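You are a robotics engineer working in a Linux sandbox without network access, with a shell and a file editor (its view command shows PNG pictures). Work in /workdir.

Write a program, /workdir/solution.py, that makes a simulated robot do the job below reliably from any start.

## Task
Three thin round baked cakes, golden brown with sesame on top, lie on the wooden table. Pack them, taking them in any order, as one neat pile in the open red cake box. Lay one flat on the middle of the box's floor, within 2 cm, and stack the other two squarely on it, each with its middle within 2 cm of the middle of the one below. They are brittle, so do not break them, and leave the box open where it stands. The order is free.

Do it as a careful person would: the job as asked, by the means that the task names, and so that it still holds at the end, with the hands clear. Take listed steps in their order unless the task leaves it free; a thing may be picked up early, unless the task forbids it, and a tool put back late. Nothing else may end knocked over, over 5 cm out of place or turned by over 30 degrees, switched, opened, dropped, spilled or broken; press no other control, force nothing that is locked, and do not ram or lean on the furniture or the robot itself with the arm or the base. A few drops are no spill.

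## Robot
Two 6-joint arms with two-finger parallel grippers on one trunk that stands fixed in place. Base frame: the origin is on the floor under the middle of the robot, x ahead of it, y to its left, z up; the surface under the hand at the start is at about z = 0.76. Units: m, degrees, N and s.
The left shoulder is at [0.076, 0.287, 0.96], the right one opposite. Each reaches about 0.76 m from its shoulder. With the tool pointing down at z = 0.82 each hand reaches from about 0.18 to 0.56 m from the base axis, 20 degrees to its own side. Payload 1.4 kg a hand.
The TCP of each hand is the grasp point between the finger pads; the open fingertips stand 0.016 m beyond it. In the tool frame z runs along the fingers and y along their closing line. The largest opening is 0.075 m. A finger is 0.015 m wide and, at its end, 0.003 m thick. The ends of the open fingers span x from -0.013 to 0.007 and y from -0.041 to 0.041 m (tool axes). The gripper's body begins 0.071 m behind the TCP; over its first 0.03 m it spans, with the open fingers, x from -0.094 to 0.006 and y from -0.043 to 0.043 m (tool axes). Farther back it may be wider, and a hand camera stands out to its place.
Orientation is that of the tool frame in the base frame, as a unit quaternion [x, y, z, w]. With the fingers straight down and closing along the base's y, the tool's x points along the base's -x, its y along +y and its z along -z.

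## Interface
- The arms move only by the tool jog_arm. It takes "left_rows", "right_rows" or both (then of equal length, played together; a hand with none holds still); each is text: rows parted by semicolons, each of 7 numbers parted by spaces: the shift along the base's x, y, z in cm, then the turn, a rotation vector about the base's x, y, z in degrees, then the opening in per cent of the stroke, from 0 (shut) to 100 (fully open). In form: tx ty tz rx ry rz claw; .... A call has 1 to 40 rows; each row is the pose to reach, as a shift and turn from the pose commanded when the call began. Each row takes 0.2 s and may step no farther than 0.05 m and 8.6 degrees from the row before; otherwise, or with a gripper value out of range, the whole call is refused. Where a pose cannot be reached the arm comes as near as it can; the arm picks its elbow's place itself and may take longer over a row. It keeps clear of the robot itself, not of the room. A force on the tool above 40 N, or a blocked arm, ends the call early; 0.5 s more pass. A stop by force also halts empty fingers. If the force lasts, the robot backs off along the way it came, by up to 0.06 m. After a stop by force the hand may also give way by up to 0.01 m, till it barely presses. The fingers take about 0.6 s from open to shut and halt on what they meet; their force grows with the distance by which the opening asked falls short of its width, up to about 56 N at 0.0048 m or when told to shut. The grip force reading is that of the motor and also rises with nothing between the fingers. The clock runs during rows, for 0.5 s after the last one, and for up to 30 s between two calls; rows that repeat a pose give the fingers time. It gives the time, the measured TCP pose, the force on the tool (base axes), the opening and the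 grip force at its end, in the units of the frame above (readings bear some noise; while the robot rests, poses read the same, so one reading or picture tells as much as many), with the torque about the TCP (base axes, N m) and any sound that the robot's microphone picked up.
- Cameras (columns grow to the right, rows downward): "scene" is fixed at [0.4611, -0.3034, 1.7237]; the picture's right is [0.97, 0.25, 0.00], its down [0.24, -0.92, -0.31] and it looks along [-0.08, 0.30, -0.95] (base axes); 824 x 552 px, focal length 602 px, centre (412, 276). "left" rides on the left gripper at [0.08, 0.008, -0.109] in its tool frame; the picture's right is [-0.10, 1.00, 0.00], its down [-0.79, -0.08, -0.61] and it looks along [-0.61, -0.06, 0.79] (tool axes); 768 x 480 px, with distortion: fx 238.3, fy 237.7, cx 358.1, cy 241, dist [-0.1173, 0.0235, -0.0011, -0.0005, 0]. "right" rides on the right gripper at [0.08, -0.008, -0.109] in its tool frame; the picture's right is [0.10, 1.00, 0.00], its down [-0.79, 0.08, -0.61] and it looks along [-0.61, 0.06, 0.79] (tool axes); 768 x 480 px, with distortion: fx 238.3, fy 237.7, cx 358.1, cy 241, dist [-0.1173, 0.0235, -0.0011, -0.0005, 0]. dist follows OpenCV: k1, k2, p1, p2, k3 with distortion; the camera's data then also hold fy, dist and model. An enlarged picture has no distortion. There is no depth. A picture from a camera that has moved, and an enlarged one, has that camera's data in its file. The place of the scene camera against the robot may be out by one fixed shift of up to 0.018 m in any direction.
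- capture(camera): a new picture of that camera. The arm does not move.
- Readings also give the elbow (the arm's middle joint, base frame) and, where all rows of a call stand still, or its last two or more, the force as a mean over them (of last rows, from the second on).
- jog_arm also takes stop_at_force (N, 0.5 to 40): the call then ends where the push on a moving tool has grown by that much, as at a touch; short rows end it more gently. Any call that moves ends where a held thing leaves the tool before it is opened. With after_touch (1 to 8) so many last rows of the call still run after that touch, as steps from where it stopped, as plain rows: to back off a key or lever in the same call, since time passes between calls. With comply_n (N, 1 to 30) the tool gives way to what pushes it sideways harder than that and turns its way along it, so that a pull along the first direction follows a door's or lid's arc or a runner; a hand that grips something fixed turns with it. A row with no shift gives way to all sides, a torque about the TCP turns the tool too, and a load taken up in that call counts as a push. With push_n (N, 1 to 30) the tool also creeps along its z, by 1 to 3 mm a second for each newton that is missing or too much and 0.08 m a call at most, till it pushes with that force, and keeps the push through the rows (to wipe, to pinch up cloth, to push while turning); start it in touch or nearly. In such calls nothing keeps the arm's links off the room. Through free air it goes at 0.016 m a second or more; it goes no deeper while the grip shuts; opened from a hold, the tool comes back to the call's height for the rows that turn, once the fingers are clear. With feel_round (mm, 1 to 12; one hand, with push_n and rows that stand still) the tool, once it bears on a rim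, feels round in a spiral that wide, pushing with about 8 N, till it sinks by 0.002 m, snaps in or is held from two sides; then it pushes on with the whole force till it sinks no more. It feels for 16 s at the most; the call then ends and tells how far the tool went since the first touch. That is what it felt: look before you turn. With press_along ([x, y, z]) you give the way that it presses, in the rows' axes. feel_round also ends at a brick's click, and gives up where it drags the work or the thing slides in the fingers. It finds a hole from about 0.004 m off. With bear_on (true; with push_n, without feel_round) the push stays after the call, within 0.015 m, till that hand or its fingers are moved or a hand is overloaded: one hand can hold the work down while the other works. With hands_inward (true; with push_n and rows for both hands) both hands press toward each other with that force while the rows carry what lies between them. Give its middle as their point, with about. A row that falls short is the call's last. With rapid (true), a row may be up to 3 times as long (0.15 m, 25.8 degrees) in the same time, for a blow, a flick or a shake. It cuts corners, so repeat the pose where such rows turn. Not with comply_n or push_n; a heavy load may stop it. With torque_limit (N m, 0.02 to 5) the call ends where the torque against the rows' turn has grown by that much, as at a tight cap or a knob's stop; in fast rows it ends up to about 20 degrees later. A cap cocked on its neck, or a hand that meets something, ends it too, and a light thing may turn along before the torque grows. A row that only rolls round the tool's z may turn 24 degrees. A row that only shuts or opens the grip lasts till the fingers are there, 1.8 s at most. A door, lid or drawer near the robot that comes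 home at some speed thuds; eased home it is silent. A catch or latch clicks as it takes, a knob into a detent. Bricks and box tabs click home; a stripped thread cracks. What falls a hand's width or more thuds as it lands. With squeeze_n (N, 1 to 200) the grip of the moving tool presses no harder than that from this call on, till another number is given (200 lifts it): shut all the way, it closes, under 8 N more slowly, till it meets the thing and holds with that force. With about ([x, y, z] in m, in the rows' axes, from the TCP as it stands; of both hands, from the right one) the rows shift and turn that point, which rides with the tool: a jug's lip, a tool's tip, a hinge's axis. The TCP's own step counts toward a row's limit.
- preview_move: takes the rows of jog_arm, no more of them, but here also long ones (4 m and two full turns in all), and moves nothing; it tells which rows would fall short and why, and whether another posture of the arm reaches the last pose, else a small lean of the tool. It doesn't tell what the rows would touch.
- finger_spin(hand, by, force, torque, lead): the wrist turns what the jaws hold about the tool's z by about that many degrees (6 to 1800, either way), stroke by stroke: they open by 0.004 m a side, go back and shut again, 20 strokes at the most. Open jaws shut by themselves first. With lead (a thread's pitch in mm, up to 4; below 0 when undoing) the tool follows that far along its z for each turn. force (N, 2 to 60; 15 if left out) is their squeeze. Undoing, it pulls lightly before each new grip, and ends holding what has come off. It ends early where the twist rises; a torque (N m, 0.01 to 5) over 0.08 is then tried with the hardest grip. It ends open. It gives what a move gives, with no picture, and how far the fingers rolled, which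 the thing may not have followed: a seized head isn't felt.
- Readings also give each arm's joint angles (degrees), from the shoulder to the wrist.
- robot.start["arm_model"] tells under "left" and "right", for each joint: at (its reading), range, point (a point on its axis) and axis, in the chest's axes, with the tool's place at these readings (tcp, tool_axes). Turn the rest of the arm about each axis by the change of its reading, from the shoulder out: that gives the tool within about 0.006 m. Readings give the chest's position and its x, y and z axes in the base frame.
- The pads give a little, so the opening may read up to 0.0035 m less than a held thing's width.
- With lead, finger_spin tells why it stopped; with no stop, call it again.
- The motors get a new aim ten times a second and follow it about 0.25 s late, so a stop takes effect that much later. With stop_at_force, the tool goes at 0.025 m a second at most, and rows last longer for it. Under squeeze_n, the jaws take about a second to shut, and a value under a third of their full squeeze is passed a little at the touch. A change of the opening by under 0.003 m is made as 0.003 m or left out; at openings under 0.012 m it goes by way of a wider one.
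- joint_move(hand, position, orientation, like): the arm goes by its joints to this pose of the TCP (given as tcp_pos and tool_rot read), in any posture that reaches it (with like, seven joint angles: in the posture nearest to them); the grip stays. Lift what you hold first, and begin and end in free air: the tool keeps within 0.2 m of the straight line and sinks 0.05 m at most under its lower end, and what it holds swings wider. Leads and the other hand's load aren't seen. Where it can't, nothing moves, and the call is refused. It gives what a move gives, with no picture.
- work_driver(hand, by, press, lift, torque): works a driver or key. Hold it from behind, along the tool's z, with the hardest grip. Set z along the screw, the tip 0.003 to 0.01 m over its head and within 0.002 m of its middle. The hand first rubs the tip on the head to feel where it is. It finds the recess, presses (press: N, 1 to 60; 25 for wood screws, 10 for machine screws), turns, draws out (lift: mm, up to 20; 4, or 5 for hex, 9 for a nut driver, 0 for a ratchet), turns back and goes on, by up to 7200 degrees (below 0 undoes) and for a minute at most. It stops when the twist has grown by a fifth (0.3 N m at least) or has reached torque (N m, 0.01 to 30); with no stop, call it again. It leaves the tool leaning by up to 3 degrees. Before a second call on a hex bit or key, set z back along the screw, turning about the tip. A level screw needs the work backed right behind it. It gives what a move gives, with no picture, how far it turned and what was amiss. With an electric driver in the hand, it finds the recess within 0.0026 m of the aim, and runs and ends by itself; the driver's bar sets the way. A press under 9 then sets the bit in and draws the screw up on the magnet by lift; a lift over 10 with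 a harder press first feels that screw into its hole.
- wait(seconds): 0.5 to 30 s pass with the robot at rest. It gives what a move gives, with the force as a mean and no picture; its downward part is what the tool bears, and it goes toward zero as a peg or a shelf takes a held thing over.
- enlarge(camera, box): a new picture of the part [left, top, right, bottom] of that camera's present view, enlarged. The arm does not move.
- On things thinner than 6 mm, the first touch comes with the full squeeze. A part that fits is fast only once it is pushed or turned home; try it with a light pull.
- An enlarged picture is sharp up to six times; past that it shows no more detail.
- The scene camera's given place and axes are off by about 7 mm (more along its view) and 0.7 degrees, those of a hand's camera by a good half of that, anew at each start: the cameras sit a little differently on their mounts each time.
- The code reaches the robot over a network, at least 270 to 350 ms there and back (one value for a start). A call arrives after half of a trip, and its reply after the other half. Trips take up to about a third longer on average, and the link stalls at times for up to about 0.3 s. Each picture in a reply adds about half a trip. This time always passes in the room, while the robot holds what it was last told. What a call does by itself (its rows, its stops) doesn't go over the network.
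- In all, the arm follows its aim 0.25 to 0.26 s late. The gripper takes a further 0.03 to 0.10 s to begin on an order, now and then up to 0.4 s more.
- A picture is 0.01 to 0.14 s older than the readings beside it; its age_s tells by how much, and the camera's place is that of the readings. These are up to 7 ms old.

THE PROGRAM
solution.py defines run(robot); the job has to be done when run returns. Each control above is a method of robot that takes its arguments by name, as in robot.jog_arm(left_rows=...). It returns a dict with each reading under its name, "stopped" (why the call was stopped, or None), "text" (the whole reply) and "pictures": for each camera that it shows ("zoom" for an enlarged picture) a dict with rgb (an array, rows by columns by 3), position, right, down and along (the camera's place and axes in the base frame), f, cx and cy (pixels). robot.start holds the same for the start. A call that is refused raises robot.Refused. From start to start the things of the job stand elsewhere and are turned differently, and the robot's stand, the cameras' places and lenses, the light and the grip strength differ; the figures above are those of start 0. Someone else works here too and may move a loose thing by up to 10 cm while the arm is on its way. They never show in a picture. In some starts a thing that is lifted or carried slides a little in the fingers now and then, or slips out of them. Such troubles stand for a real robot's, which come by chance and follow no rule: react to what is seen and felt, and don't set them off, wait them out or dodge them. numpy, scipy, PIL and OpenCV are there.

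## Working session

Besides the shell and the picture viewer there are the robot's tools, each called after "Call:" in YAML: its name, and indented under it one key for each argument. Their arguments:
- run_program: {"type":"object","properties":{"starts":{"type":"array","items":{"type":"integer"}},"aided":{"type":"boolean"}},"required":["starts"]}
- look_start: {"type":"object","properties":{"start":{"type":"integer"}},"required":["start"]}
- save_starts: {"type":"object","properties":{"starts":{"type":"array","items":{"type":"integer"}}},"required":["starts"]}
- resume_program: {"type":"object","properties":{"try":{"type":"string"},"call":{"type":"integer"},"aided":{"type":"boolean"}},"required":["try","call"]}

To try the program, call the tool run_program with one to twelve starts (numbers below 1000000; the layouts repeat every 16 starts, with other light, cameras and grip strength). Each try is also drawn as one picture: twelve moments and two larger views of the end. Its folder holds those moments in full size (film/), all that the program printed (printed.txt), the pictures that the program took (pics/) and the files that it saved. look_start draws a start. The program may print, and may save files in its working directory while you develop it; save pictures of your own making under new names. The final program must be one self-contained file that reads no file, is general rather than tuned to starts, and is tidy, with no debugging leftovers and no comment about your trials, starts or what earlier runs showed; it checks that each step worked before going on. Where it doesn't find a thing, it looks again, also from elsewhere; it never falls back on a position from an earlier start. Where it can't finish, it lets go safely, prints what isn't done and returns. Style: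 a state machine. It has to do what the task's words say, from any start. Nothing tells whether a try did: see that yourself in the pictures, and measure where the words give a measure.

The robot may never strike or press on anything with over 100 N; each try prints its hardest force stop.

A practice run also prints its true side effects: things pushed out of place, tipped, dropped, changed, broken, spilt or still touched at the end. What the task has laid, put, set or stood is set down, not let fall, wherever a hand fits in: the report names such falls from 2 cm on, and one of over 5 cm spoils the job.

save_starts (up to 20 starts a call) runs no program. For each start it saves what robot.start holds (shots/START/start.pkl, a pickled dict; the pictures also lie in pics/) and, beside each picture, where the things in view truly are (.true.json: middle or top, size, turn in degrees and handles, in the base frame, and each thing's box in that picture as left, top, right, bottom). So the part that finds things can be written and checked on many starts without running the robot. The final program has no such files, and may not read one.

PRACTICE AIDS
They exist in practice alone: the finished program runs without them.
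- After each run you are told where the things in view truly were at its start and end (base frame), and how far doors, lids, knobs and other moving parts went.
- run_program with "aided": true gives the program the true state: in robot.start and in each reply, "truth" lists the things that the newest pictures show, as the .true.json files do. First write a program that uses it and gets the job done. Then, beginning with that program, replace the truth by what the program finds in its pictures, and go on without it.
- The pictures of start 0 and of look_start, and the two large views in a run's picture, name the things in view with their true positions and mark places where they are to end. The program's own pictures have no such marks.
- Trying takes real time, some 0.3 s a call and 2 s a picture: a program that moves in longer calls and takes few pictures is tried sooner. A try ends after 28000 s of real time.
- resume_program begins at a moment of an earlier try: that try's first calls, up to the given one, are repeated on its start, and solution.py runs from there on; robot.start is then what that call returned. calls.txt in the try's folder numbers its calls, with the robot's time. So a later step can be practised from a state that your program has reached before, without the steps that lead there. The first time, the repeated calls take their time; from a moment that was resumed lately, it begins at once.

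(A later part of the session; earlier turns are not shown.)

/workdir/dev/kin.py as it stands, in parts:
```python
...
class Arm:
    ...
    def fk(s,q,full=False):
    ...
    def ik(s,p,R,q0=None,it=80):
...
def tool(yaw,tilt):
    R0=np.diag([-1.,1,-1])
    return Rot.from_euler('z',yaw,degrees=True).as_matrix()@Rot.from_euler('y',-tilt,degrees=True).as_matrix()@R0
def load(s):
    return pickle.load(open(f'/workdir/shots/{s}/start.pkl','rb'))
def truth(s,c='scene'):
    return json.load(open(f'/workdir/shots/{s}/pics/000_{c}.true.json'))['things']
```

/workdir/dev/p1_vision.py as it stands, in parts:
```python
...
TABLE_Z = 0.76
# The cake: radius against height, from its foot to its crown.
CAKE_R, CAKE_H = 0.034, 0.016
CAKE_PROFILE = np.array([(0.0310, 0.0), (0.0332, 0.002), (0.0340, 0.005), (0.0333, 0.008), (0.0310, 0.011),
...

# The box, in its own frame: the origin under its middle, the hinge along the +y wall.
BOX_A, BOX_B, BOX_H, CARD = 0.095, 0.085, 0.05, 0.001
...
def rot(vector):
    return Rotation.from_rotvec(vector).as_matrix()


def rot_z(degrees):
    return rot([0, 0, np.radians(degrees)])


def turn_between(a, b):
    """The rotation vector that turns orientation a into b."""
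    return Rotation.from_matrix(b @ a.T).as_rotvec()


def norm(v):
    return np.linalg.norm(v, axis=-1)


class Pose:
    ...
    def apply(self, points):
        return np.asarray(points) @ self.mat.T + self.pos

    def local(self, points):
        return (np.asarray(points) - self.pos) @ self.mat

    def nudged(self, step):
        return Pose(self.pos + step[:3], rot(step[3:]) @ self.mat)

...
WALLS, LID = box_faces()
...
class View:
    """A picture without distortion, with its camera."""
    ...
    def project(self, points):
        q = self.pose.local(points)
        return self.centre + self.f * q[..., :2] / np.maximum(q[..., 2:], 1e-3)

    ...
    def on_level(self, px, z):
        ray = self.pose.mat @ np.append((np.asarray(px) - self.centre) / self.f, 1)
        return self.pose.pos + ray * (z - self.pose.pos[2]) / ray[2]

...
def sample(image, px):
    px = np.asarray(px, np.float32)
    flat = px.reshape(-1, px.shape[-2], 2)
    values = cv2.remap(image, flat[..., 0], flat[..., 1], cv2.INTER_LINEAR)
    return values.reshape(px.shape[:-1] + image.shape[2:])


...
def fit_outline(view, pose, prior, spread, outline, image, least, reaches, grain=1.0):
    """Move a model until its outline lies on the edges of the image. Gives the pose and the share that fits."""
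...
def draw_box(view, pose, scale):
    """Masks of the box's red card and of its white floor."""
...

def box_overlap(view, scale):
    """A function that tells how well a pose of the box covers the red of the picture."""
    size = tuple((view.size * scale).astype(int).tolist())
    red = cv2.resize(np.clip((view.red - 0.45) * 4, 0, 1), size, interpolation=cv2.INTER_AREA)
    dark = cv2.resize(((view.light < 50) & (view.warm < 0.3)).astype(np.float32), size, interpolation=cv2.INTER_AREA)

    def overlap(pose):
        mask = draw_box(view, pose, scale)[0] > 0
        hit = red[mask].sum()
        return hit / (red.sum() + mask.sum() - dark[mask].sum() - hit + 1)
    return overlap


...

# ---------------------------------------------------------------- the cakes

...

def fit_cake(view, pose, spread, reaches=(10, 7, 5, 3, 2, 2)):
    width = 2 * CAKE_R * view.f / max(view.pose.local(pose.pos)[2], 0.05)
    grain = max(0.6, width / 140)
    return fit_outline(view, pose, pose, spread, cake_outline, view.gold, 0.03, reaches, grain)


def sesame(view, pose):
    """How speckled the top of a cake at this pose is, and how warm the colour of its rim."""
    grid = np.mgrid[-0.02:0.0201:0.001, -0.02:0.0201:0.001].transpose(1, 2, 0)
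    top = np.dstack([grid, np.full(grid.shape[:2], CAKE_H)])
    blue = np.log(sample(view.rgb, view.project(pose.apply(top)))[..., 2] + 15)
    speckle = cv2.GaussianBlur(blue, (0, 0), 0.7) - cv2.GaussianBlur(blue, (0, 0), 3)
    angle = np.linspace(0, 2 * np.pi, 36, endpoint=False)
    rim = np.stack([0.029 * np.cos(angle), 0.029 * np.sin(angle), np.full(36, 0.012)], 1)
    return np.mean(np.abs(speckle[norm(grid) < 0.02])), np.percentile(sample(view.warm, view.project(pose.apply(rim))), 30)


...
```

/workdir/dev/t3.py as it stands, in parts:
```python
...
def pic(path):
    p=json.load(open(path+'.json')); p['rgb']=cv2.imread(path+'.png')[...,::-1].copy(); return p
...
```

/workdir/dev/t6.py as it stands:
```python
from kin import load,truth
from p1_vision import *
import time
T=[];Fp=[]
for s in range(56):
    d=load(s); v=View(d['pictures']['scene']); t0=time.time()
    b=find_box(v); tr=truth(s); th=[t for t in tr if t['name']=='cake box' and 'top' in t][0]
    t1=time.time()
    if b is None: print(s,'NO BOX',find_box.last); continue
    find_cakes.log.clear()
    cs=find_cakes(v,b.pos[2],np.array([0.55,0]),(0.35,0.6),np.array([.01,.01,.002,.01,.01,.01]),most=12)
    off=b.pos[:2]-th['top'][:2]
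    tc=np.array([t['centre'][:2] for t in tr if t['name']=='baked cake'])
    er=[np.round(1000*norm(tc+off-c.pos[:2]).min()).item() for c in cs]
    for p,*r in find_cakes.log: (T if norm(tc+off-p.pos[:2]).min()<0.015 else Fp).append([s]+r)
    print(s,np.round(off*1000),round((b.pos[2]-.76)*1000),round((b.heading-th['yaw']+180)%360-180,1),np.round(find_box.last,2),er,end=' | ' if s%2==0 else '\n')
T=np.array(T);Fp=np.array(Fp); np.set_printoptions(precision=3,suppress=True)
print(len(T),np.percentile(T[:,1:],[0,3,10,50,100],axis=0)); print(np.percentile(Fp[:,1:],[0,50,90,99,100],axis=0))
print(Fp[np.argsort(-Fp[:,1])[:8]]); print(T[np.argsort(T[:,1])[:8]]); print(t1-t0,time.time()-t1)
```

View /workdir/pics/a.png

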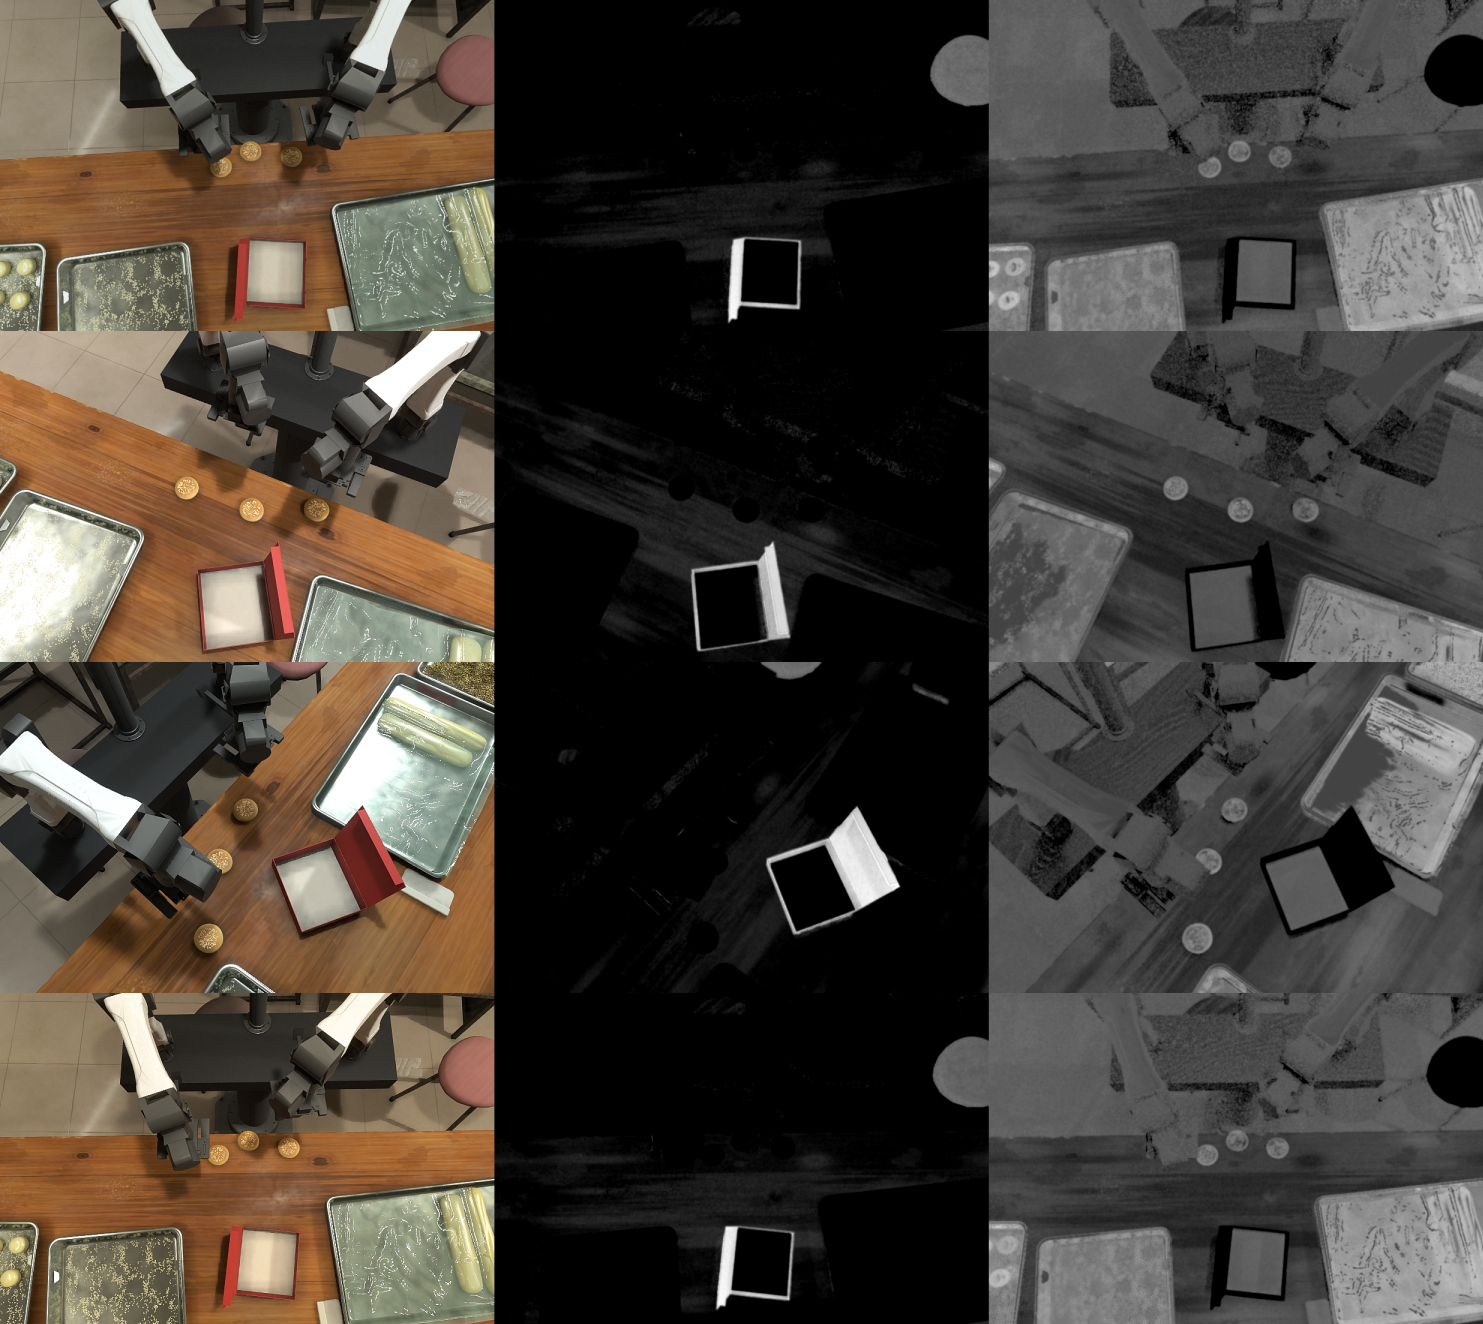

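```bash
cd /workdir/dev; python3 - <<'EOF'
s=open('p1_vision.py').read()
a=s.index('def box_overlap'); b=s.index('# ---------------------------------------------------------------- the cakes')
new='''def match_box(view, pose, reach):
    """Slide the drawn box over the picture, by up to so many pixels: the best likeness, and that shift."""
    mask = cv2.GaussianBlur(draw_box(view, pose, 0.5)[0].astype(np.float32), (0, 0), 1)
    x, y, w, h = cv2.boundingRect(cv2.dilate((mask > 0.1).astype(np.uint8), np.ones((9, 9), np.uint8)))
    if w * h < 100:
        return 0.0, np.zeros(2)
    red = cv2.resize(np.clip(view.red * 2 - 0.6, 0, 1), mask.shape[::-1], interpolation=cv2.INTER_AREA)
    red = np.pad(cv2.GaussianBlur(red, (0, 0), 1), reach // 2)[y:y + h + reach, x:x + w + reach]
    _, likeness, _, at = cv2.minMaxLoc(cv2.matchTemplate(red, mask[y:y + h, x:x + w], cv2.TM_CCOEFF_NORMED))
    return likeness, 2.0 * (np.array(at) - reach // 2)


def fit_box(view, start, prior, spread, reaches=(10, 7, 5, 3, 3, 2, 2)):
    return fit_outline(view, start, prior, spread, box_outline, view.red, 0.2, reaches)


def find_box(view):
    """The box in a picture from above, or None."""
    rows, columns = np.nonzero(view.red > 0.7)
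    spots = np.array([view.on_level(px, TABLE_Z + BOX_H) for px in zip(columns[::5], rows[::5])]).reshape(-1, 3)
    spots = spots[(spots[:, 0] > 0.25) & (norm(spots[:, :2]) < 1.0)]
    if len(spots) < 40:
        return None
    middle, tries = np.append(np.median(spots[:, :2], axis=0), TABLE_Z), []
    for heading in range(0, 360, 6):
        pose = Pose(middle, rot_z(heading))
        for reach in (200, 30):
            likeness, shift = match_box(view, pose, reach)
            pose = Pose(view.on_level(view.project(pose.pos) + shift, TABLE_Z), pose.mat)
        tries.append((likeness, heading, pose))
    spread = np.array([0.02, 0.02, 0.015, 0.012, 0.012, 0.15])
    fits = [fit_box(view, pose, pose, spread) for _, _, pose in sorted(tries, reverse=True)[:3]]
    pose, share = max(fits, key=lambda fit: fit[1])
    find_box.last = share, max(tries)[0]
    return pose if share > 0.55 else None


'''
open('p1_vision.py','w').write(s[:a]+new+s[b:])
EOF
python3 t6.py | head -30 | cut -c1-150
cat > t8.py <<'EOF'
from kin import load,truth
from p1_vision import *
from t3 import pic
def show(v,pose,size=380):
    pts,n,res,w=fit_outline.last
    px=v.project(pose.apply(pts)); c=px.mean(0); r=np.ptp(px,axis=0).max()*0.62; k=size/(2*r)
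    M=np.array([[k,0,-k*(c[0]-r)],[0,k,-k*(c[1]-r)]])
    out=[]
    for src in (v.rgb,np.dstack([(v.gold-.35)/.35*255]*3)):
        im=cv2.warpAffine(src,M,(size,size),flags=cv2.INTER_CUBIC).clip(0,255).astype(np.uint8)
        for u,nn,rr,ww in zip(px,n,res,w):
            cv2.circle(im,tuple(np.round(k*(u-c+r)).astype(int)),1,(0,255,0),-1)
            if ww>0.3: cv2.circle(im,tuple(np.round(k*(u+nn*rr-c+r)).astype(int)),1,(0,80,255),-1)
        out.append(im)
    return np.vstack(out)
if __name__=='__main__':
    ims=[]
    for s in (2,10):
        v=View(load(s)['pictures']['scene']); b=find_box(v)
        t=[t for t in truth(s) if t['name']=='baked cake'][1]['box']
        p,sh=fit_cake(v,Pose(v.on_level([(t[0]+t[2])/2,(t[1]+t[3])/2],b.pos[2]+0.008)-[0,0,.008]),np.array([.01,.01,.002,.01,.01,.01])); print(sh); ims.append(show(v,p))
    for n,c in (('002_zoom',[490,360]),('023_zoom',[340,152])):
        v=View(pic('../runs/003_start0/pics/'+n))
        if n=='002_zoom': c=[390,358]
        p,sh=fit_cake(v,Pose(v.on_level(c,0.768)-[0,0,.008]),np.array([.01,.01,.02,.1,.1,.01]),(20,14,10,7,5,3,2,2)); print(sh,p.pos,p.lean); ims.append(show(v,p))
    cv2.imwrite('../pics/a.png',np.hstack(ims)[...,::-1])
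EOF
python3 t8.py
```

```text
0 NO BOX (np.float64(0.006983240223463687), 0.12187495082616806)
1 [ 21. -12.] 12 0.3 [0.91 0.96] []
2 [1. 5.] -3 0.5 [0.95 0.92] [] | 3 [-20.  12.] -3 0.3 [0.98 0.98] []
4 NO BOX (np.float64(0.0), 5.93127502668267e-09)
5 NO BOX (np.float64(0.11882998171846434), 0.4314505159854889)
6 [10.  0.] 2 0.5 [0.91 0.71] [7.0] | 7 [20. 17.] -4 -0.6 [0.88 0.92] []
8 [-4.  2.] 3 -0.2 [0.88 0.83] [] | 9 NO BOX (np.float64(0.06486486486486487), 0.6787672638893127)
10 NO BOX (np.float64(0.09590973201692525), 0.7626209259033203)
11 NO BOX (np.float64(0.0), 5.279003012503836e-09)
12 NO BOX (np.float64(0.0), 0.5475994944572449)
13 NO BOX (np.float64(0.02810304449648712), 0.05421694368124008)
14 [-16.  -0.] 6 -0.9 [0.82 0.6 ] [] | 15 NO BOX (np.float64(0.2890625), 0.775554358959198)
16 NO BOX (np.float64(0.02601156069364162), 0.03270448371767998)
17 NO BOX (np.float64(0.0), 0.0)
18 [-8.  6.] -8 0.8 [0.87 0.92] [] | 19 [4. 3.] 18 -0.5 [0.96 1.  ] []
20 NO BOX (np.float64(0.16165413533834586), 1.0)
21 NO BOX (np.float64(0.0512), 1.0)
22 NO BOX (np.float64(0.02188782489740082), 0.025346575304865837)
23 [ 4. 21.] -4 0.7 [0.91 0.97] []
24 [-7.  6.] 1 0.2 [0.83 0.82] [] | 25 [-20. -15.] -11 -0.5 [0.99 0.97] []
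26 NO BOX (np.float64(0.018691588785046728), 0.10542692244052887)
27 NO BOX (np.float64(0.0), 1.0)
28 [-6.  8.] -5 0.6 [0.91 0.72] [] | 29 [-1.  9.] 4 0.1 [0.91 0.81] []
30 NO BOX (np.float64(0.011741682974559686), 0.03092297539114952)
31 [14. -9.] 6 -0.5 [0.95 0.85] []
32 NO BOX (np.float64(0.07242990654205607), 0.15147756040096283)
33 [1. 2.] 6 1.2 [0.94 0.97] []
34 NO BOX (np.float64(0.0030864197530864196), 0.13179516792297363)
35 [-16.  24.] 0 -0.7 [0.97 1.  ] []
36 NO BOX (np.float64(0.02197802197802198), 0.0347648523747921)
0.525Traceback (most recent call last):
  File "/workdir/dev/t8.py", line 21, in <module>
    p,sh=fit_cake(v,Pose(v.on_level([(t[0]+t[2])/2,(t[1]+t[3])/2],b.pos[2]+0.008)-[0,0,.008]),np.array([.01,.01,.002,.01,.01,.01])); print(sh); ims.append(show(v,p))
                                                                  ^^^^^
AttributeError: 'NoneType' object has no attribute 'pos'
```

View /workdir/pics/a.png

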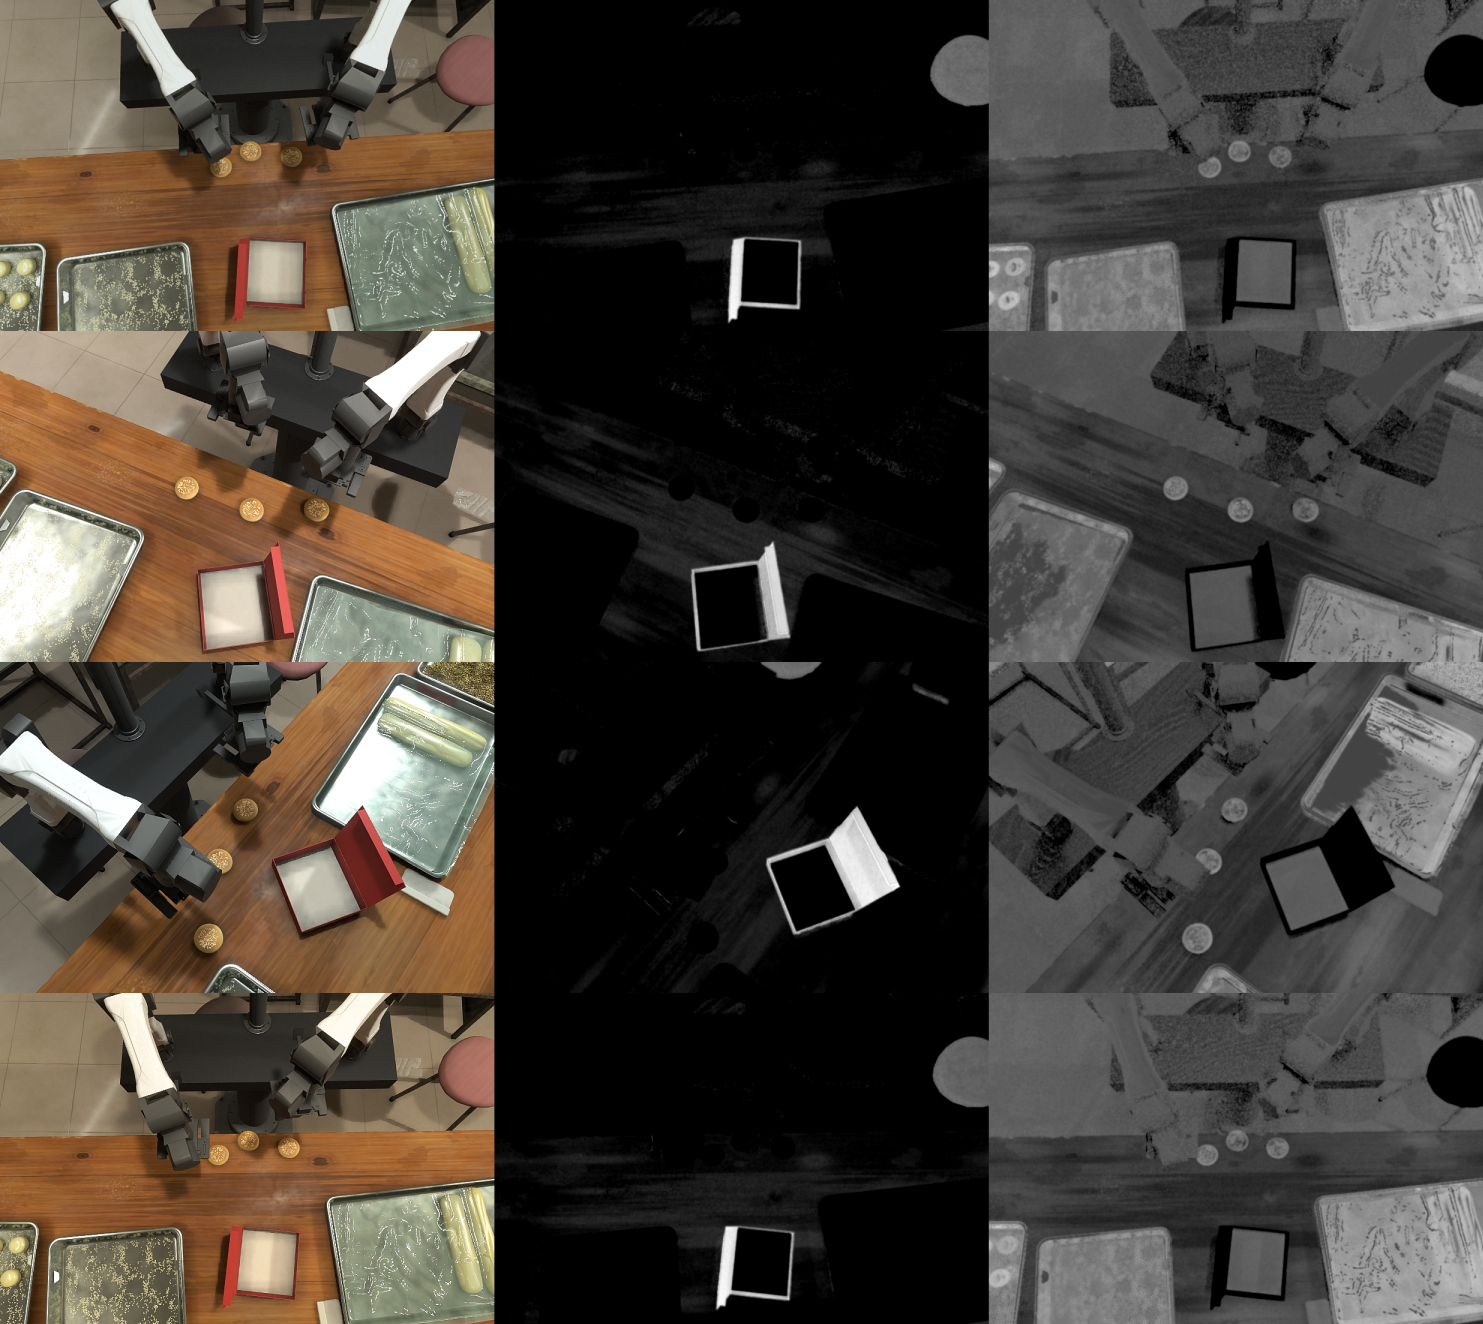

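```bash
cd /workdir/dev; python3 - <<'EOF'
s=open('p1_vision.py').read()
s=s.replace("""    _, likeness, _, at = cv2.minMaxLoc(cv2.matchTemplate(red, mask[y:y + h, x:x + w], cv2.TM_CCOEFF_NORMED))
""","""    mask = mask[y:y + h, x:x + w]
    common = cv2.matchTemplate(red, mask, cv2.TM_CCORR)
    total = cv2.matchTemplate(red ** 2, np.ones_like(mask), cv2.TM_CCORR) + np.sum(mask ** 2)
    _, likeness, _, at = cv2.minMaxLoc(2 * common / total)
""")
open('p1_vision.py','w').write(s)
EOF
python3 t6.py > /tmp/o; grep -c "NO BOX" /tmp/o; grep "NO BOX" /tmp/o; tail -1 /tmp/o; python3 t8.py
```

```text
0
0.7026214599609375 0.15697479248046875
0.525
0.5
0.8583333333333333 [0.35820695 0.05271787 0.7758669 ] 8.419794650709456
0.38235294117647056 [ 0.32751864 -0.32058552  0.76159856] 9.013785766032688
```

View /workdir/pics/a.png

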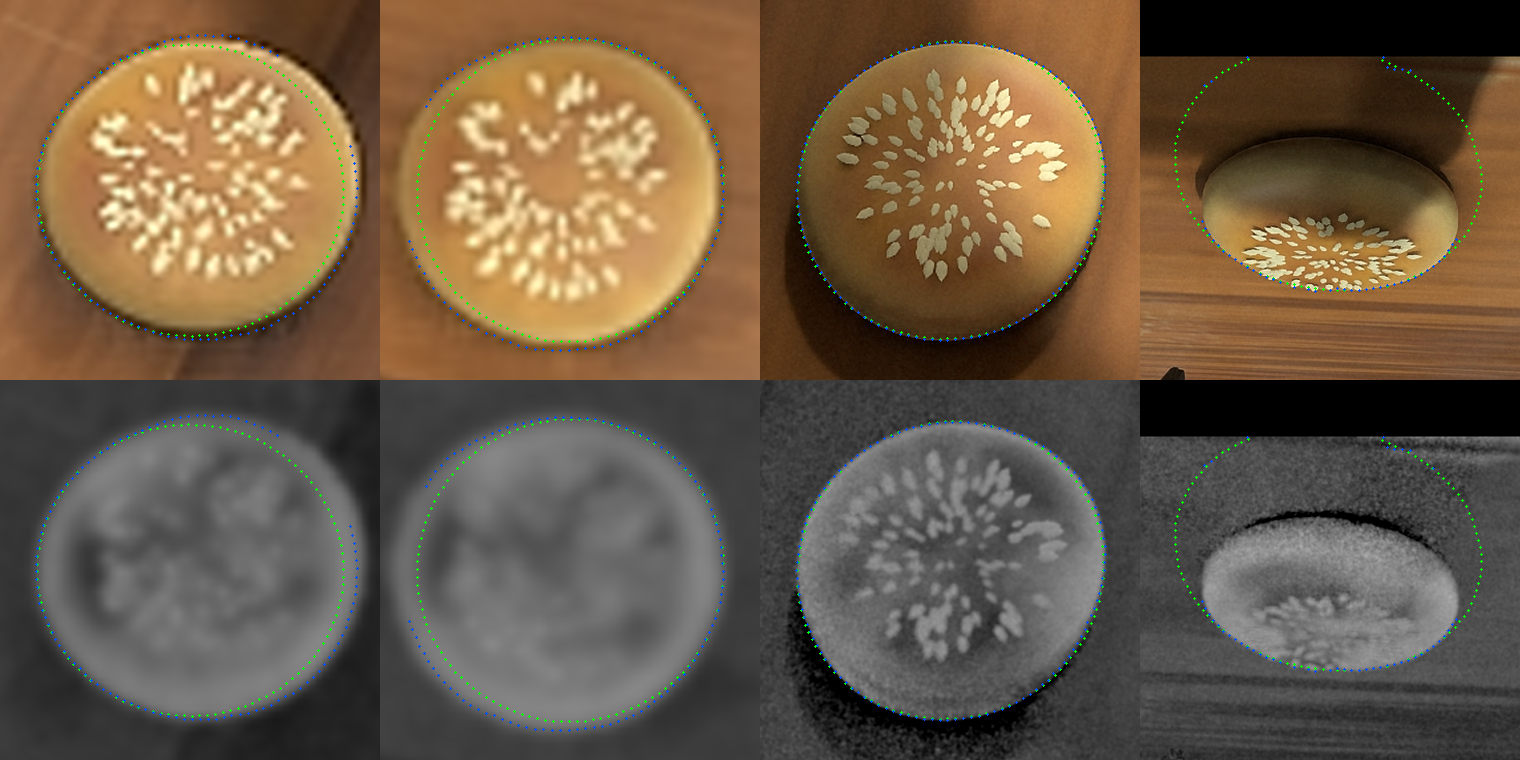

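```bash
cd /workdir/dev; python3 - <<'EOF'
s=open('p1_vision.py').read()
a=s.index('def fit_cake'); b=s.index('def sesame')
new='''def circle(radius, z, count=36):
    angle = np.linspace(0, 2 * np.pi, count, endpoint=False)
    return np.stack([radius * np.cos(angle), radius * np.sin(angle), np.full(count, z)], 1)


def fit_cake(view, pose, spread, reaches=(14, 10, 7, 5, 3, 2, 2), prior=None):
    """Fit a cake to the edges of its golden colour against that of its surroundings."""
    width = 2 * CAKE_R * view.f / max(view.pose.local(pose.pos)[2], 0.05)
    grain = max(0.7, width / 140)
    ground = np.median(sample(view.gold, view.project(pose.apply(circle(1.4 * CAKE_R, 0.004)))))
    r, g, b = np.moveaxis(cv2.GaussianBlur(view.rgb, (0, 0), 0.8 * grain), -1, 0)
    window = int(width / 6) | 1
    image = (g - 0.55 * b - ground * r) / (cv2.blur(cv2.blur(r, (window, window)), (window, window)) + 8)
    fit_cake.image = image
    return fit_outline(view, pose, prior or pose, spread, cake_outline, image, 0.03, reaches, grain)


'''
s=s[:a]+new+s[b:]
s=s.replace("""    angle = np.linspace(0, 2 * np.pi, 36, endpoint=False)
    rim = np.stack([0.029 * np.cos(angle), 0.029 * np.sin(angle), np.full(36, 0.012)], 1)
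""","""    rim = circle(0.029, 0.012)
""")
open('p1_vision.py','w').write(s)
EOF
python3 t6.py > /tmp/o; head -12 /tmp/o | cut -c1-160; tail -28 /tmp/o
```

```text
0 [ -1. -20.] -7 0.3 [0.97 0.94] [2.0, 4.0, 3.0] | 1 [ 21. -12.] 12 0.3 [0.91 0.96] [2.0, 2.0, 0.0]
2 [1. 5.] -3 0.5 [0.95 0.97] [2.0, 3.0] | 3 [-20.  12.] -3 0.3 [0.98 0.98] [0.0, 4.0]
4 [-12.   5.] -12 -0.2 [0.9  0.92] [4.0, 3.0] | 5 [-20.  -8.] 6 0.0 [0.96 0.98] [2.0, 1.0]
6 [10.  0.] 2 0.5 [0.91 0.98] [6.0] | 7 [20. 17.] -4 -0.6 [0.88 0.93] [4.0]
8 [-4.  2.] 3 -0.2 [0.88 0.98] [4.0, 3.0] | 9 [17.  7.] 9 -0.6 [0.99 0.99] [1.0, 5.0, 4.0]
10 [16.  2.] 11 -0.4 [0.85 0.98] [5.0, 3.0, 4.0] | 11 [-21.  -3.] 11 -0.8 [0.82 0.98] [6.0, 5.0]
12 [  7. -12.] 11 0.3 [0.96 0.97] [6.0] | 13 [-12.  -5.] -14 -0.3 [0.99 0.97] [4.0, 6.0, 2.0]
14 [-16.  -0.] 6 -0.9 [0.82 0.92] [3.0, 3.0] | 15 [  4. -11.] 21 -0.5 [0.94 0.98] [5.0, 2.0]
16 [ 2. 27.] -13 0.8 [0.84 0.92] [3.0, 4.0] | 17 [13. 24.] -14 -0.5 [0.9  0.95] [7.0, 7.0, 7.0]
18 [-8.  6.] -8 0.8 [0.88 0.94] [4.0, 2.0, 2.0] | 19 [4. 3.] 18 -0.5 [0.96 0.99] [3.0, 1.0]
20 [  0. -15.] -4 0.3 [0.85 0.98] [1.0, 2.0] | 21 [ 19. -13.] -1 0.5 [0.97 0.96] [2.0]
22 [-8. 10.] 13 0.7 [0.91 0.99] [6.0, 6.0, 5.0] | 23 [ 4. 21.] -4 0.8 [0.91 0.95] [4.0, 1.0, 0.0]
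54 [10. 14.] 8 -0.6 [0.85 0.98] [2.0, 1.0] | 55 [-12. -17.] -6 -0.3 [0.9  0.91] [6.0, 2.0]
168 [[ 0.342  0.04  -0.006  0.031]
 [ 0.417  0.075  0.17   0.038]
 [ 0.467  0.09   0.421  0.054]
 [ 0.617  0.122  0.508  0.071]
 [ 0.733  0.174  0.607  0.106]]
[[ 0.     0.003 -0.077  0.016]
 [ 0.208  0.016  0.178  0.029]
 [ 0.271  0.078  0.569  0.046]
 [ 0.349  0.143  0.604  0.073]
 [ 0.565  0.162  0.627  0.107]]
[[49.     0.565  0.162  0.     0.028]
 [19.     0.478  0.153  0.     0.035]
 [47.     0.435  0.058  0.172  0.043]
 [42.     0.4    0.032  0.091  0.025]
 [20.     0.358  0.103  0.     0.022]
 [10.     0.35   0.051  0.155  0.078]
 [13.     0.333  0.034  0.122  0.03 ]
 [ 9.     0.333  0.03   0.186  0.031]]
[[49.     0.342  0.157  0.281  0.033]
 [38.     0.35   0.115  0.008  0.031]
 [ 8.     0.367  0.116  0.097  0.035]
 [48.     0.375  0.133  0.009  0.042]
 [49.     0.4    0.126  0.589  0.066]
 [26.     0.417  0.096  0.508  0.081]
 [25.     0.417  0.151  0.543  0.07 ]
 [ 4.     0.417  0.136  0.551  0.06 ]]
0.6614489555358887 0.21447205543518066
```

```bash
cd /workdir/dev; cat > t9.py <<'EOF'
from kin import load,truth
from p1_vision import *
from t8 import show,pic
out=[];ims=[]
for s in range(0,56,1):
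    v=View(load(s)['pictures']['scene']); tr=truth(s)
    tc=[t for t in tr if t['name']=='baked cake']; P=[]
    for t in tc:
        b=t['box']; p0=Pose(v.on_level([(b[0]+b[2])/2,(b[1]+b[3])/2],0.768)-[0,0,.008])
        p,sh=fit_cake(v,p0,np.array([.2,.2,.2,.01,.01,.01]))
        if sh>0.9:
            d=v.pose.local(p.pos)[2]; d0=v.pose.local(p0.pos)[2]
            out.append((s,d0/v.f*1000,34*d0/d,sh,(b[2]-b[0]+b[3]-b[1])/4*d0/v.f*1000))
            if len(ims)<4 and s%7==2: ims.append(show(v,p))
o=np.array(out); print(len(o),np.percentile(o[:,2],[5,50,95]),np.polyfit(o[:,1],o[:,2],1),np.median(o[:,4]))
v=View(pic('../runs/003_start0/pics/002_zoom'))
p0=Pose(v.on_level([390,358],0.768)-[0,0,.008]); p,sh=fit_cake(v,p0,np.array([.2,.2,.2,.01,.01,.01])); print(sh,34*v.pose.local(p0.pos)[2]/v.pose.local(p.pos)[2])
ims=ims[:2]+[show(v,p)]
v=View(pic('../runs/003_start0/pics/023_zoom'))
p0=Pose(v.on_level([340,152],0.755)-[0,0,.008]); p,sh=fit_cake(v,p0,np.array([.03,.03,.03,.1,.1,.01])); print(sh,p.pos,p.lean)
ims.append(show(v,p))
cv2.imwrite('../pics/a.png',np.hstack(ims)[:380,:,::-1])
EOF
python3 t9.py
```

```text
102 [35.14793581 35.68058565 36.1866676 ] [ 0.39877017 34.96665194] 34.766662526919006
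0.7 35.1876015706535
0.9 [ 0.35379465 -0.31991349  0.7545762 ] 2.9958730527182738
```

View /workdir/pics/a.png

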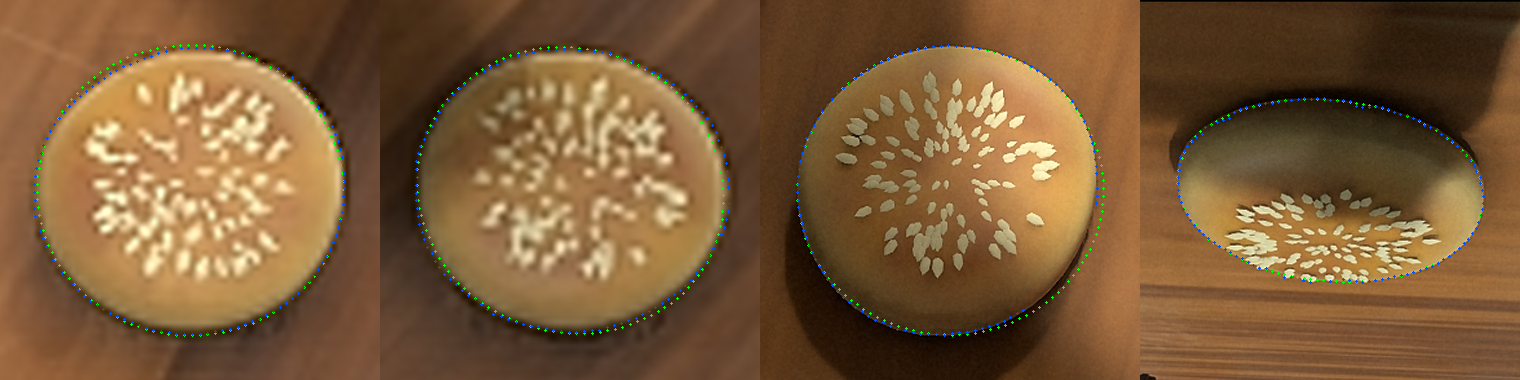

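```bash
cd /workdir/dev; python3 - <<'EOF'
s=open('p1_vision.py').read()
a=s.index('CAKE_R, CAKE_H'); b=s.index('# The box, in its own')
s=s[:a]+'''CAKE_R, CAKE_H = 0.035, 0.016
CAKE_PROFILE = np.array([(0.0320, 0.0), (0.0342, 0.002), (0.0350, 0.005), (0.0343, 0.008), (0.0319, 0.011),
                         (0.0273, 0.0140), (0.0196, 0.0162), (0.0100, 0.0173)])

'''+s[b:]
s=s.replace("grain = max(0.7, width / 140)","grain = max(0.8, width / 90)")
open('p1_vision.py','w').write(s)
EOF
python3 t6.py > /tmp/o; tail -27 /tmp/o | head -11
cat > p2_motion.py <<'EOF'


# ---------------------------------------------------------------- the hand and its room

def hand_pose(pos, heading, tilt):
    """The fingers point down, tilted towards the heading; they close along a level line."""
    return Pose(pos, rot_z(heading) @ rot([0, -np.radians(tilt), 0]) @ np.diag([-1.0, 1.0, -1.0]))


def hand_spheres(side):
    """Spheres (x, y, z, radius) in the tool frame that cover the open hand and its camera."""
    spheres = []
    for z, back, y, radius in [(0.012, -0.004, 0.039, 0.004), (0.0, -0.012, 0.041, 0.005),
                               (-0.012, -0.024, 0.0425, 0.0065), (-0.025, -0.036, 0.0445, 0.008),
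                               (-0.04, -0.046, 0.047, 0.01), (-0.055, -0.06, 0.05, 0.012),
                               (-0.07, -0.083, 0.051, 0.013)]:
        spheres += [(x, s * y, z, radius) for x in np.linspace(back, 0.007 - radius, 4) for s in (-1, 1)]
    spheres += [(x, y, -0.085, 0.018) for x in np.linspace(-0.078, -0.012, 4) for y in np.linspace(-0.033, 0.033, 4)]
    spheres += [(-0.044, 0, -0.11, 0.034), (-0.075, 0, -0.105, 0.022), (-0.044, 0, -0.135, 0.034)]
    y = 0.008 if side == "left" else -0.008
    spheres += [(x, y, -0.12, 0.007) for x in np.arange(-0.01, 0.075, 0.01)] + [(0.087, y, -0.118, 0.015)]
    return np.array(spheres)


def face_distance(points, face):
    middle, sides = face.mean(0), np.array([face[1] - face[0], face[3] - face[0]])
    axes = sides / norm(sides)[:, None]
    local = np.abs((points - middle) @ np.vstack([axes, np.cross(*axes)]).T)
    return norm(np.maximum(local - np.append(norm(sides) / 2, 0), 0))


def box_gap(box, points, radii):
    local = box.local(points)
    return min((face_distance(local, face) - radii).min() for face in WALLS + LID)


def cake_gap(cake, points, radii):
    offset = points - cake
    aside, above = norm(offset[..., :2]) - CAKE_R, offset[..., 2] - CAKE_H
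    return (np.hypot(np.maximum(aside, 0), np.maximum(above, 0)) - radii).min()


def between(a, b, share):
    return Pose(a.pos + share * (b.pos - a.pos), rot(share * turn_between(a.mat, b.mat)) @ a.mat)


def distance(a, b):
    """How far apart two poses are, a radian counting as 0.25 m."""
    return max(norm(b.pos - a.pos), 0.25 * norm(turn_between(a.mat, b.mat)))


def steps(poses, stride):
    """Evenly spaced poses along a chain of poses, without the first."""
    out = []
    for a, b in zip(poses, poses[1:]):
        count = int(np.ceil(distance(a, b) / stride))
        out += [between(a, b, (k + 1) / count) for k in range(count)]
    return out or [poses[-1]]


class Arm:
    """One arm. Its readings and the world differ by an error that its camera measures."""

    def __init__(self, robot, side):
        self.robot, self.side = robot, side
        self.sign = 1 if side == "left" else -1
        self.spheres = hand_spheres(side)
        model = robot.start["arm_model"][side]
        chest = Pose(robot.start["chest position"], np.array(robot.start["chest axes"]).T)
        base, shoulder, _, elbow, pitch, swing, roll = np.array(model["point"])
        axis = np.array(model["axis"][6])
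        wrist = roll + axis * np.dot(swing - roll, axis)
        self.base = chest.apply([base[0], base[1], shoulder[2]])
        self.links = norm((shoulder - base)[:2]), norm(elbow - shoulder), norm(pitch - elbow), norm(wrist - pitch)
        self.wrist = np.array(model["tool_axes"]) @ (wrist - model["tcp"])
        self.shift, self.twist = np.zeros(3), np.eye(3)
        self.opening = 100
        self.take(robot.start)
        self.aim = self.read

    def take(self, reply):
        self.reply = reply
        self.read = Pose(reply[self.side + "_tcp_pos"], Rotation.from_quat(reply[self.side + "_tool_rot"]).as_matrix())
        self.width = reply[self.side + "_gripper_width"]

    @property
    def pose(self):
        return Pose(self.read.pos + self.shift, self.twist @ self.read.mat)

    def as_read(self, pose):
        return Pose(pose.pos - self.shift, self.twist.T @ pose.mat)

    def bearing(self, point):
        offset = point - self.shift - self.base
        return np.degrees(np.arctan2(offset[1], offset[0]))

    def posture(self, pose):
        """The reach to spare at this pose (below 0: out of reach), and the spheres of the hand and the forearm."""
        read = self.as_read(pose)
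        offset, upper, fore, neck = self.links
        wrist = read.apply(self.wrist)
        out = (wrist - self.base) * (1, 1, 0)
        out /= norm(out)
        across = np.cross((0, 0, 1), out)
        swing = read.mat[:, 2] @ across
        link = read.mat[:, 2] - swing * across
        link /= norm(link)
        front = np.cross(link, across)
        pitch, shoulder = wrist - neck * link, self.base + offset * out
        span = norm(pitch - shoulder)
        line = (pitch - shoulder) / span
        part = min(upper, (upper ** 2 - fore ** 2 + span ** 2) / (2 * span))
        elbow = shoulder + part * line + np.sqrt(max(upper ** 2 - part ** 2, 0)) * np.cross(line, across)
        bend = np.arccos(np.clip((pitch - elbow) @ link / norm(pitch - elbow), -1, 1))
        roll = np.arccos(np.clip(read.mat[:, 0] @ front, -1, 1))
        camera = read.apply(self.spheres[-1, :3])
        spare = min(upper + fore - span, span - 0.12, 0.1 * (np.radians(100) - bend), 0.1 * (np.radians(112) - roll),
                    0.1 * (0.95 - abs(swing)), max(camera[0] - 0.18, camera[2] - 0.92, abs(camera[1]) - 0.46))
        links = np.array([wrist, wrist - 0.04 * front, pitch] + [pitch + k * (elbow - pitch) for k in (0.2, 0.4, 0.6)])
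        points = np.vstack([pose.apply(self.spheres[:, :3]), links + self.shift])
        return spare, points, np.r_[self.spheres[:, 3], 0.04, 0.045, 0.05, 0.04, 0.04, 0.04]

    def jog(self, aims, rest=0, **options):
        """Play these poses, given as read. True if the arm followed them."""
        aims = list(aims) + [aims[-1]] * rest
        for first in range(0, len(aims), 40):
            batch = aims[first:first + 40]
            rows = [np.r_[100 * (a.pos - self.aim.pos), np.degrees(turn_between(self.aim.mat, a.mat)), self.opening]
                    for a in batch]
            text = ";".join(" ".join(f"{v:.3f}" for v in row) for row in rows)
            self.take(self.robot.jog_arm(**{self.side + "_rows": text}, **options))
            self.aim = batch[-1]
            LOG('jog', self, len(batch), options)
            if self.reply["stopped"] or distance(self.aim, self.read) > 0.025:
                self.aim = self.read
                return False
        return True

    def move(self, *poses, stride=0.025, **options):
        return self.jog(steps([self.aim] + [self.as_read(p) for p in poses], stride), **options)

    def settle(self, pose, within=0.0015, tries=4):
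        """Go to a near pose and make up for the joints' friction."""
        goal = self.as_read(pose)
        for _ in range(tries):
            miss = np.r_[goal.pos - self.read.pos, turn_between(self.read.mat, goal.mat)]
            if norm(miss[:3]) < within and norm(miss[3:]) < 10 * within:
                return True
            if not self.jog(steps([self.aim, self.aim.nudged(miss)], 0.012), rest=1):
                return False
        return norm(goal.pos - self.read.pos) < 3 * within

    def grip(self, opening, **options):
        self.opening = opening
        return self.jog([self.aim], rest=2, **options)
EOF
cat > p9_log.py <<'EOF'


import pickle, json
def LOG(kind, *a):
    if kind == 'jog':
        arm, n, options = a; o = arm.reply; s = arm.side
        extra = [l for l in o['text'].split('\n') if not l.startswith(('t:', 'left_', 'right_', 'chest', 'left joints', 'right joints', 'truth'))]
        print('  t%.1f %s n%d' % (o['t'], s[0], n), 'read', np.round(arm.read.pos, 4), 'lag', np.round(1000 * (arm.read.pos - arm.aim.pos), 1), np.round(np.degrees(turn_between(arm.aim.mat, arm.read.mat)), 1),
              'F', o[s + '_ft_force'], 'w', arm.width, o[s + '_finger_force'], options or '', extra or '')
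EOF
cat > e1.py <<'EOF'


def run(robot):
    arms = {s: Arm(robot, s) for s in ('left', 'right')}
    tr = robot.start['truth']; tr = tr['things'] if isinstance(tr, dict) else tr
    th = [t for t in tr if t['name'] == 'cake box' and 'top' in t][0]
    box = Pose([*th['top'][:2], 0.76], rot_z(th['yaw']))
    cakes = [np.array([*t['centre'][:2], 0.76]) for t in tr if t['name'] == 'baked cake']
    park = lambda a: hand_pose([0.27, a.sign * 0.52, 1.0], a.sign * 40, 15)
    for a in arms.values(): a.move(park(a))
    data = []
    for a in arms.values():
        goals = []
        for c in sorted(cakes, key=lambda c: -a.sign * c[1]):
            to_box = np.degrees(np.arctan2(*(box.pos - c)[1::-1]))
            for hd, tilt, back, z in [(a.bearing(c), 45, 0.0, 0.93), (a.bearing(c), 45, 0.0, 0.87), (a.bearing(c), 45, 0.0, 0.82), (0.5 * (a.bearing(c) + to_box), 45, 0, 0.82), (to_box, 35, 0, 0.87)]:
                goals.append(hand_pose([c[0], c[1], z], hd, tilt))
        hd = a.bearing(box.pos)
        for back, z in [(0.2, 0.92), (0.12, 0.92), (0.06, 0.88), (0.02, 0.86)]:
            goals.append(hand_pose(box.pos - back * rot_z(hd)[:, 0] + [0, 0, z - 0.76], hd, 45))
        goals.append(hand_pose(box.pos - 0.22 * rot_z(hd)[:, 0] + [0, 0, 0.18], hd, 45))
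        for g in goals:
            ok = True
            for p in steps([a.pose, g], 0.02):
                spare, pts, rad = a.posture(p)
                if spare < 0.005 or box_gap(box, pts, rad) < 0.02: ok = False
            if not ok: print('skip', g.pos, spare); continue
            a.move(g); a.settle(g)
            o = robot.capture(camera=a.side)
            data.append((a.side, a.reply, o['pictures'][a.side]))
        a.move(park(a))
    pickle.dump((robot.start, data), open('data.pkl', 'wb'))
EOF
cat p1_vision.py p2_motion.py p9_log.py e1.py > ../solution.py
cat > t10.py <<'EOF'
exec(open('/workdir/solution.py').read())
from kin import load, Arm as K, tool
class Rb: start=load(0)
a=Arm(Rb,'left'); k=K(Rb.start,'left'); print(a.links,a.wrist,a.base)
for p,h,t in [([0.72,0.3,0.78],0,45),([0.4,0.1,0.78],30,45),([0.4,0.1,0.9],-90,20),([0.27,0.52,1.0],40,15),([0.4,0.3,1.1],0,0),([0.4,0.3,0.8],130,0)]:
    sp,pts,r=a.posture(hand_pose(p,h,t)); q,e=k.ik(np.array(p),tool(h,t)); P=k.fk(q,True)[2]
    print(round(sp,3),np.round(np.degrees(q)),round(e,4),np.round(pts[-4]-P[3],3),np.round(pts[-5]-P[4],3),np.round(pts[-1]-(P[3]+0.6*(P[2]-P[3])),3))
EOF
python3 t10.py
```

```text
168 [[ 0.358  0.041 -0.008  0.031]
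 [ 0.476  0.075  0.166  0.038]
 [ 0.648  0.089  0.413  0.054]
 [ 0.867  0.122  0.515  0.071]
 [ 1.     0.176  0.615  0.106]]
[[ 0.     0.003 -0.079  0.016]
 [ 0.225  0.016  0.176  0.029]
 [ 0.292  0.079  0.566  0.046]
 [ 0.4    0.143  0.606  0.073]
 [ 0.574  0.165  0.626  0.107]]
[[49.     0.574  0.163  0.     0.028]
(np.float64(0.01997523466695698), np.float64(0.26403685348829625), np.float64(0.25218637948945616), np.float64(0.07402632684197859)) [-4.39126660e-02  3.49537163e-05 -1.66308987e-01] [0.06016  0.299988 0.9602  ]
-0.119 [-0. 74. 41. 20. 90. -0.] 0.0 [-0. -0. -0.] [-0.056  0.    -0.056] [-0.  0. -0.]
-0.003 [ 43.  33. 117.  13. 132.  66.] 0.0 [-0.  0.  0.] [-0.056  0.052 -0.023] [-0.  0.  0.]
-0.014 [ 28.  24.  93.  53.  73. -60.] 0.0 [-0.  0. -0.] [-0.069  0.037 -0.014] [-0.  0. -0.]
-0.108 [-46.   3.  96.  66.  88.  -6.] 0.0 [-0. -0. -0.] [-0.053 -0.056 -0.02 ] [-0. -0. -0.]
-0.119 [-0. 41. 15. 88. 90. -0.] 0.1818 [ 0.021 -0.    -0.006] [-0.094  0.    -0.044] [ 0.014  0.    -0.008]
0.088 [ -6.  23. 122.  36.  90. 118.] 0.0207 [ 0. -0. -0.] [-0.079 -0.009 -0.   ] [ 0. -0. -0.]
```

```bash
cd /workdir/dev; sed -i 's/np.clip(read.mat\[:, 0\] @ front/np.clip(-read.mat[:, 0] @ front/; s/wrist - 0.04 \* front/wrist + 0.04 * front/' p2_motion.py; cat p1_vision.py p2_motion.py p9_log.py e1.py > ../solution.py; python3 t10.py | cut -c1-60
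```

```text
(np.float64(0.01997523466695698), np.float64(0.2640368534882
0.015 [-0. 74. 41. 20. 90. -0.] 0.0 [-0. -0. -0.] [0. 0. 0.]
0.028 [ 43.  33. 117.  13. 132.  66.] 0.0 [-0.  0.  0.] [ 0.
0.057 [ 28.  24.  93.  53.  73. -60.] 0.0 [-0.  0. -0.] [ 0.
0.036 [-46.   3.  96.  66.  88.  -6.] 0.0 [-0. -0. -0.] [0. 
-0.063 [-0. 41. 15. 88. 90. -0.] 0.1818 [ 0.021 -0.    -0.00
-0.021 [ -6.  23. 122.  36.  90. 118.] 0.0207 [ 0. -0. -0.] 
```

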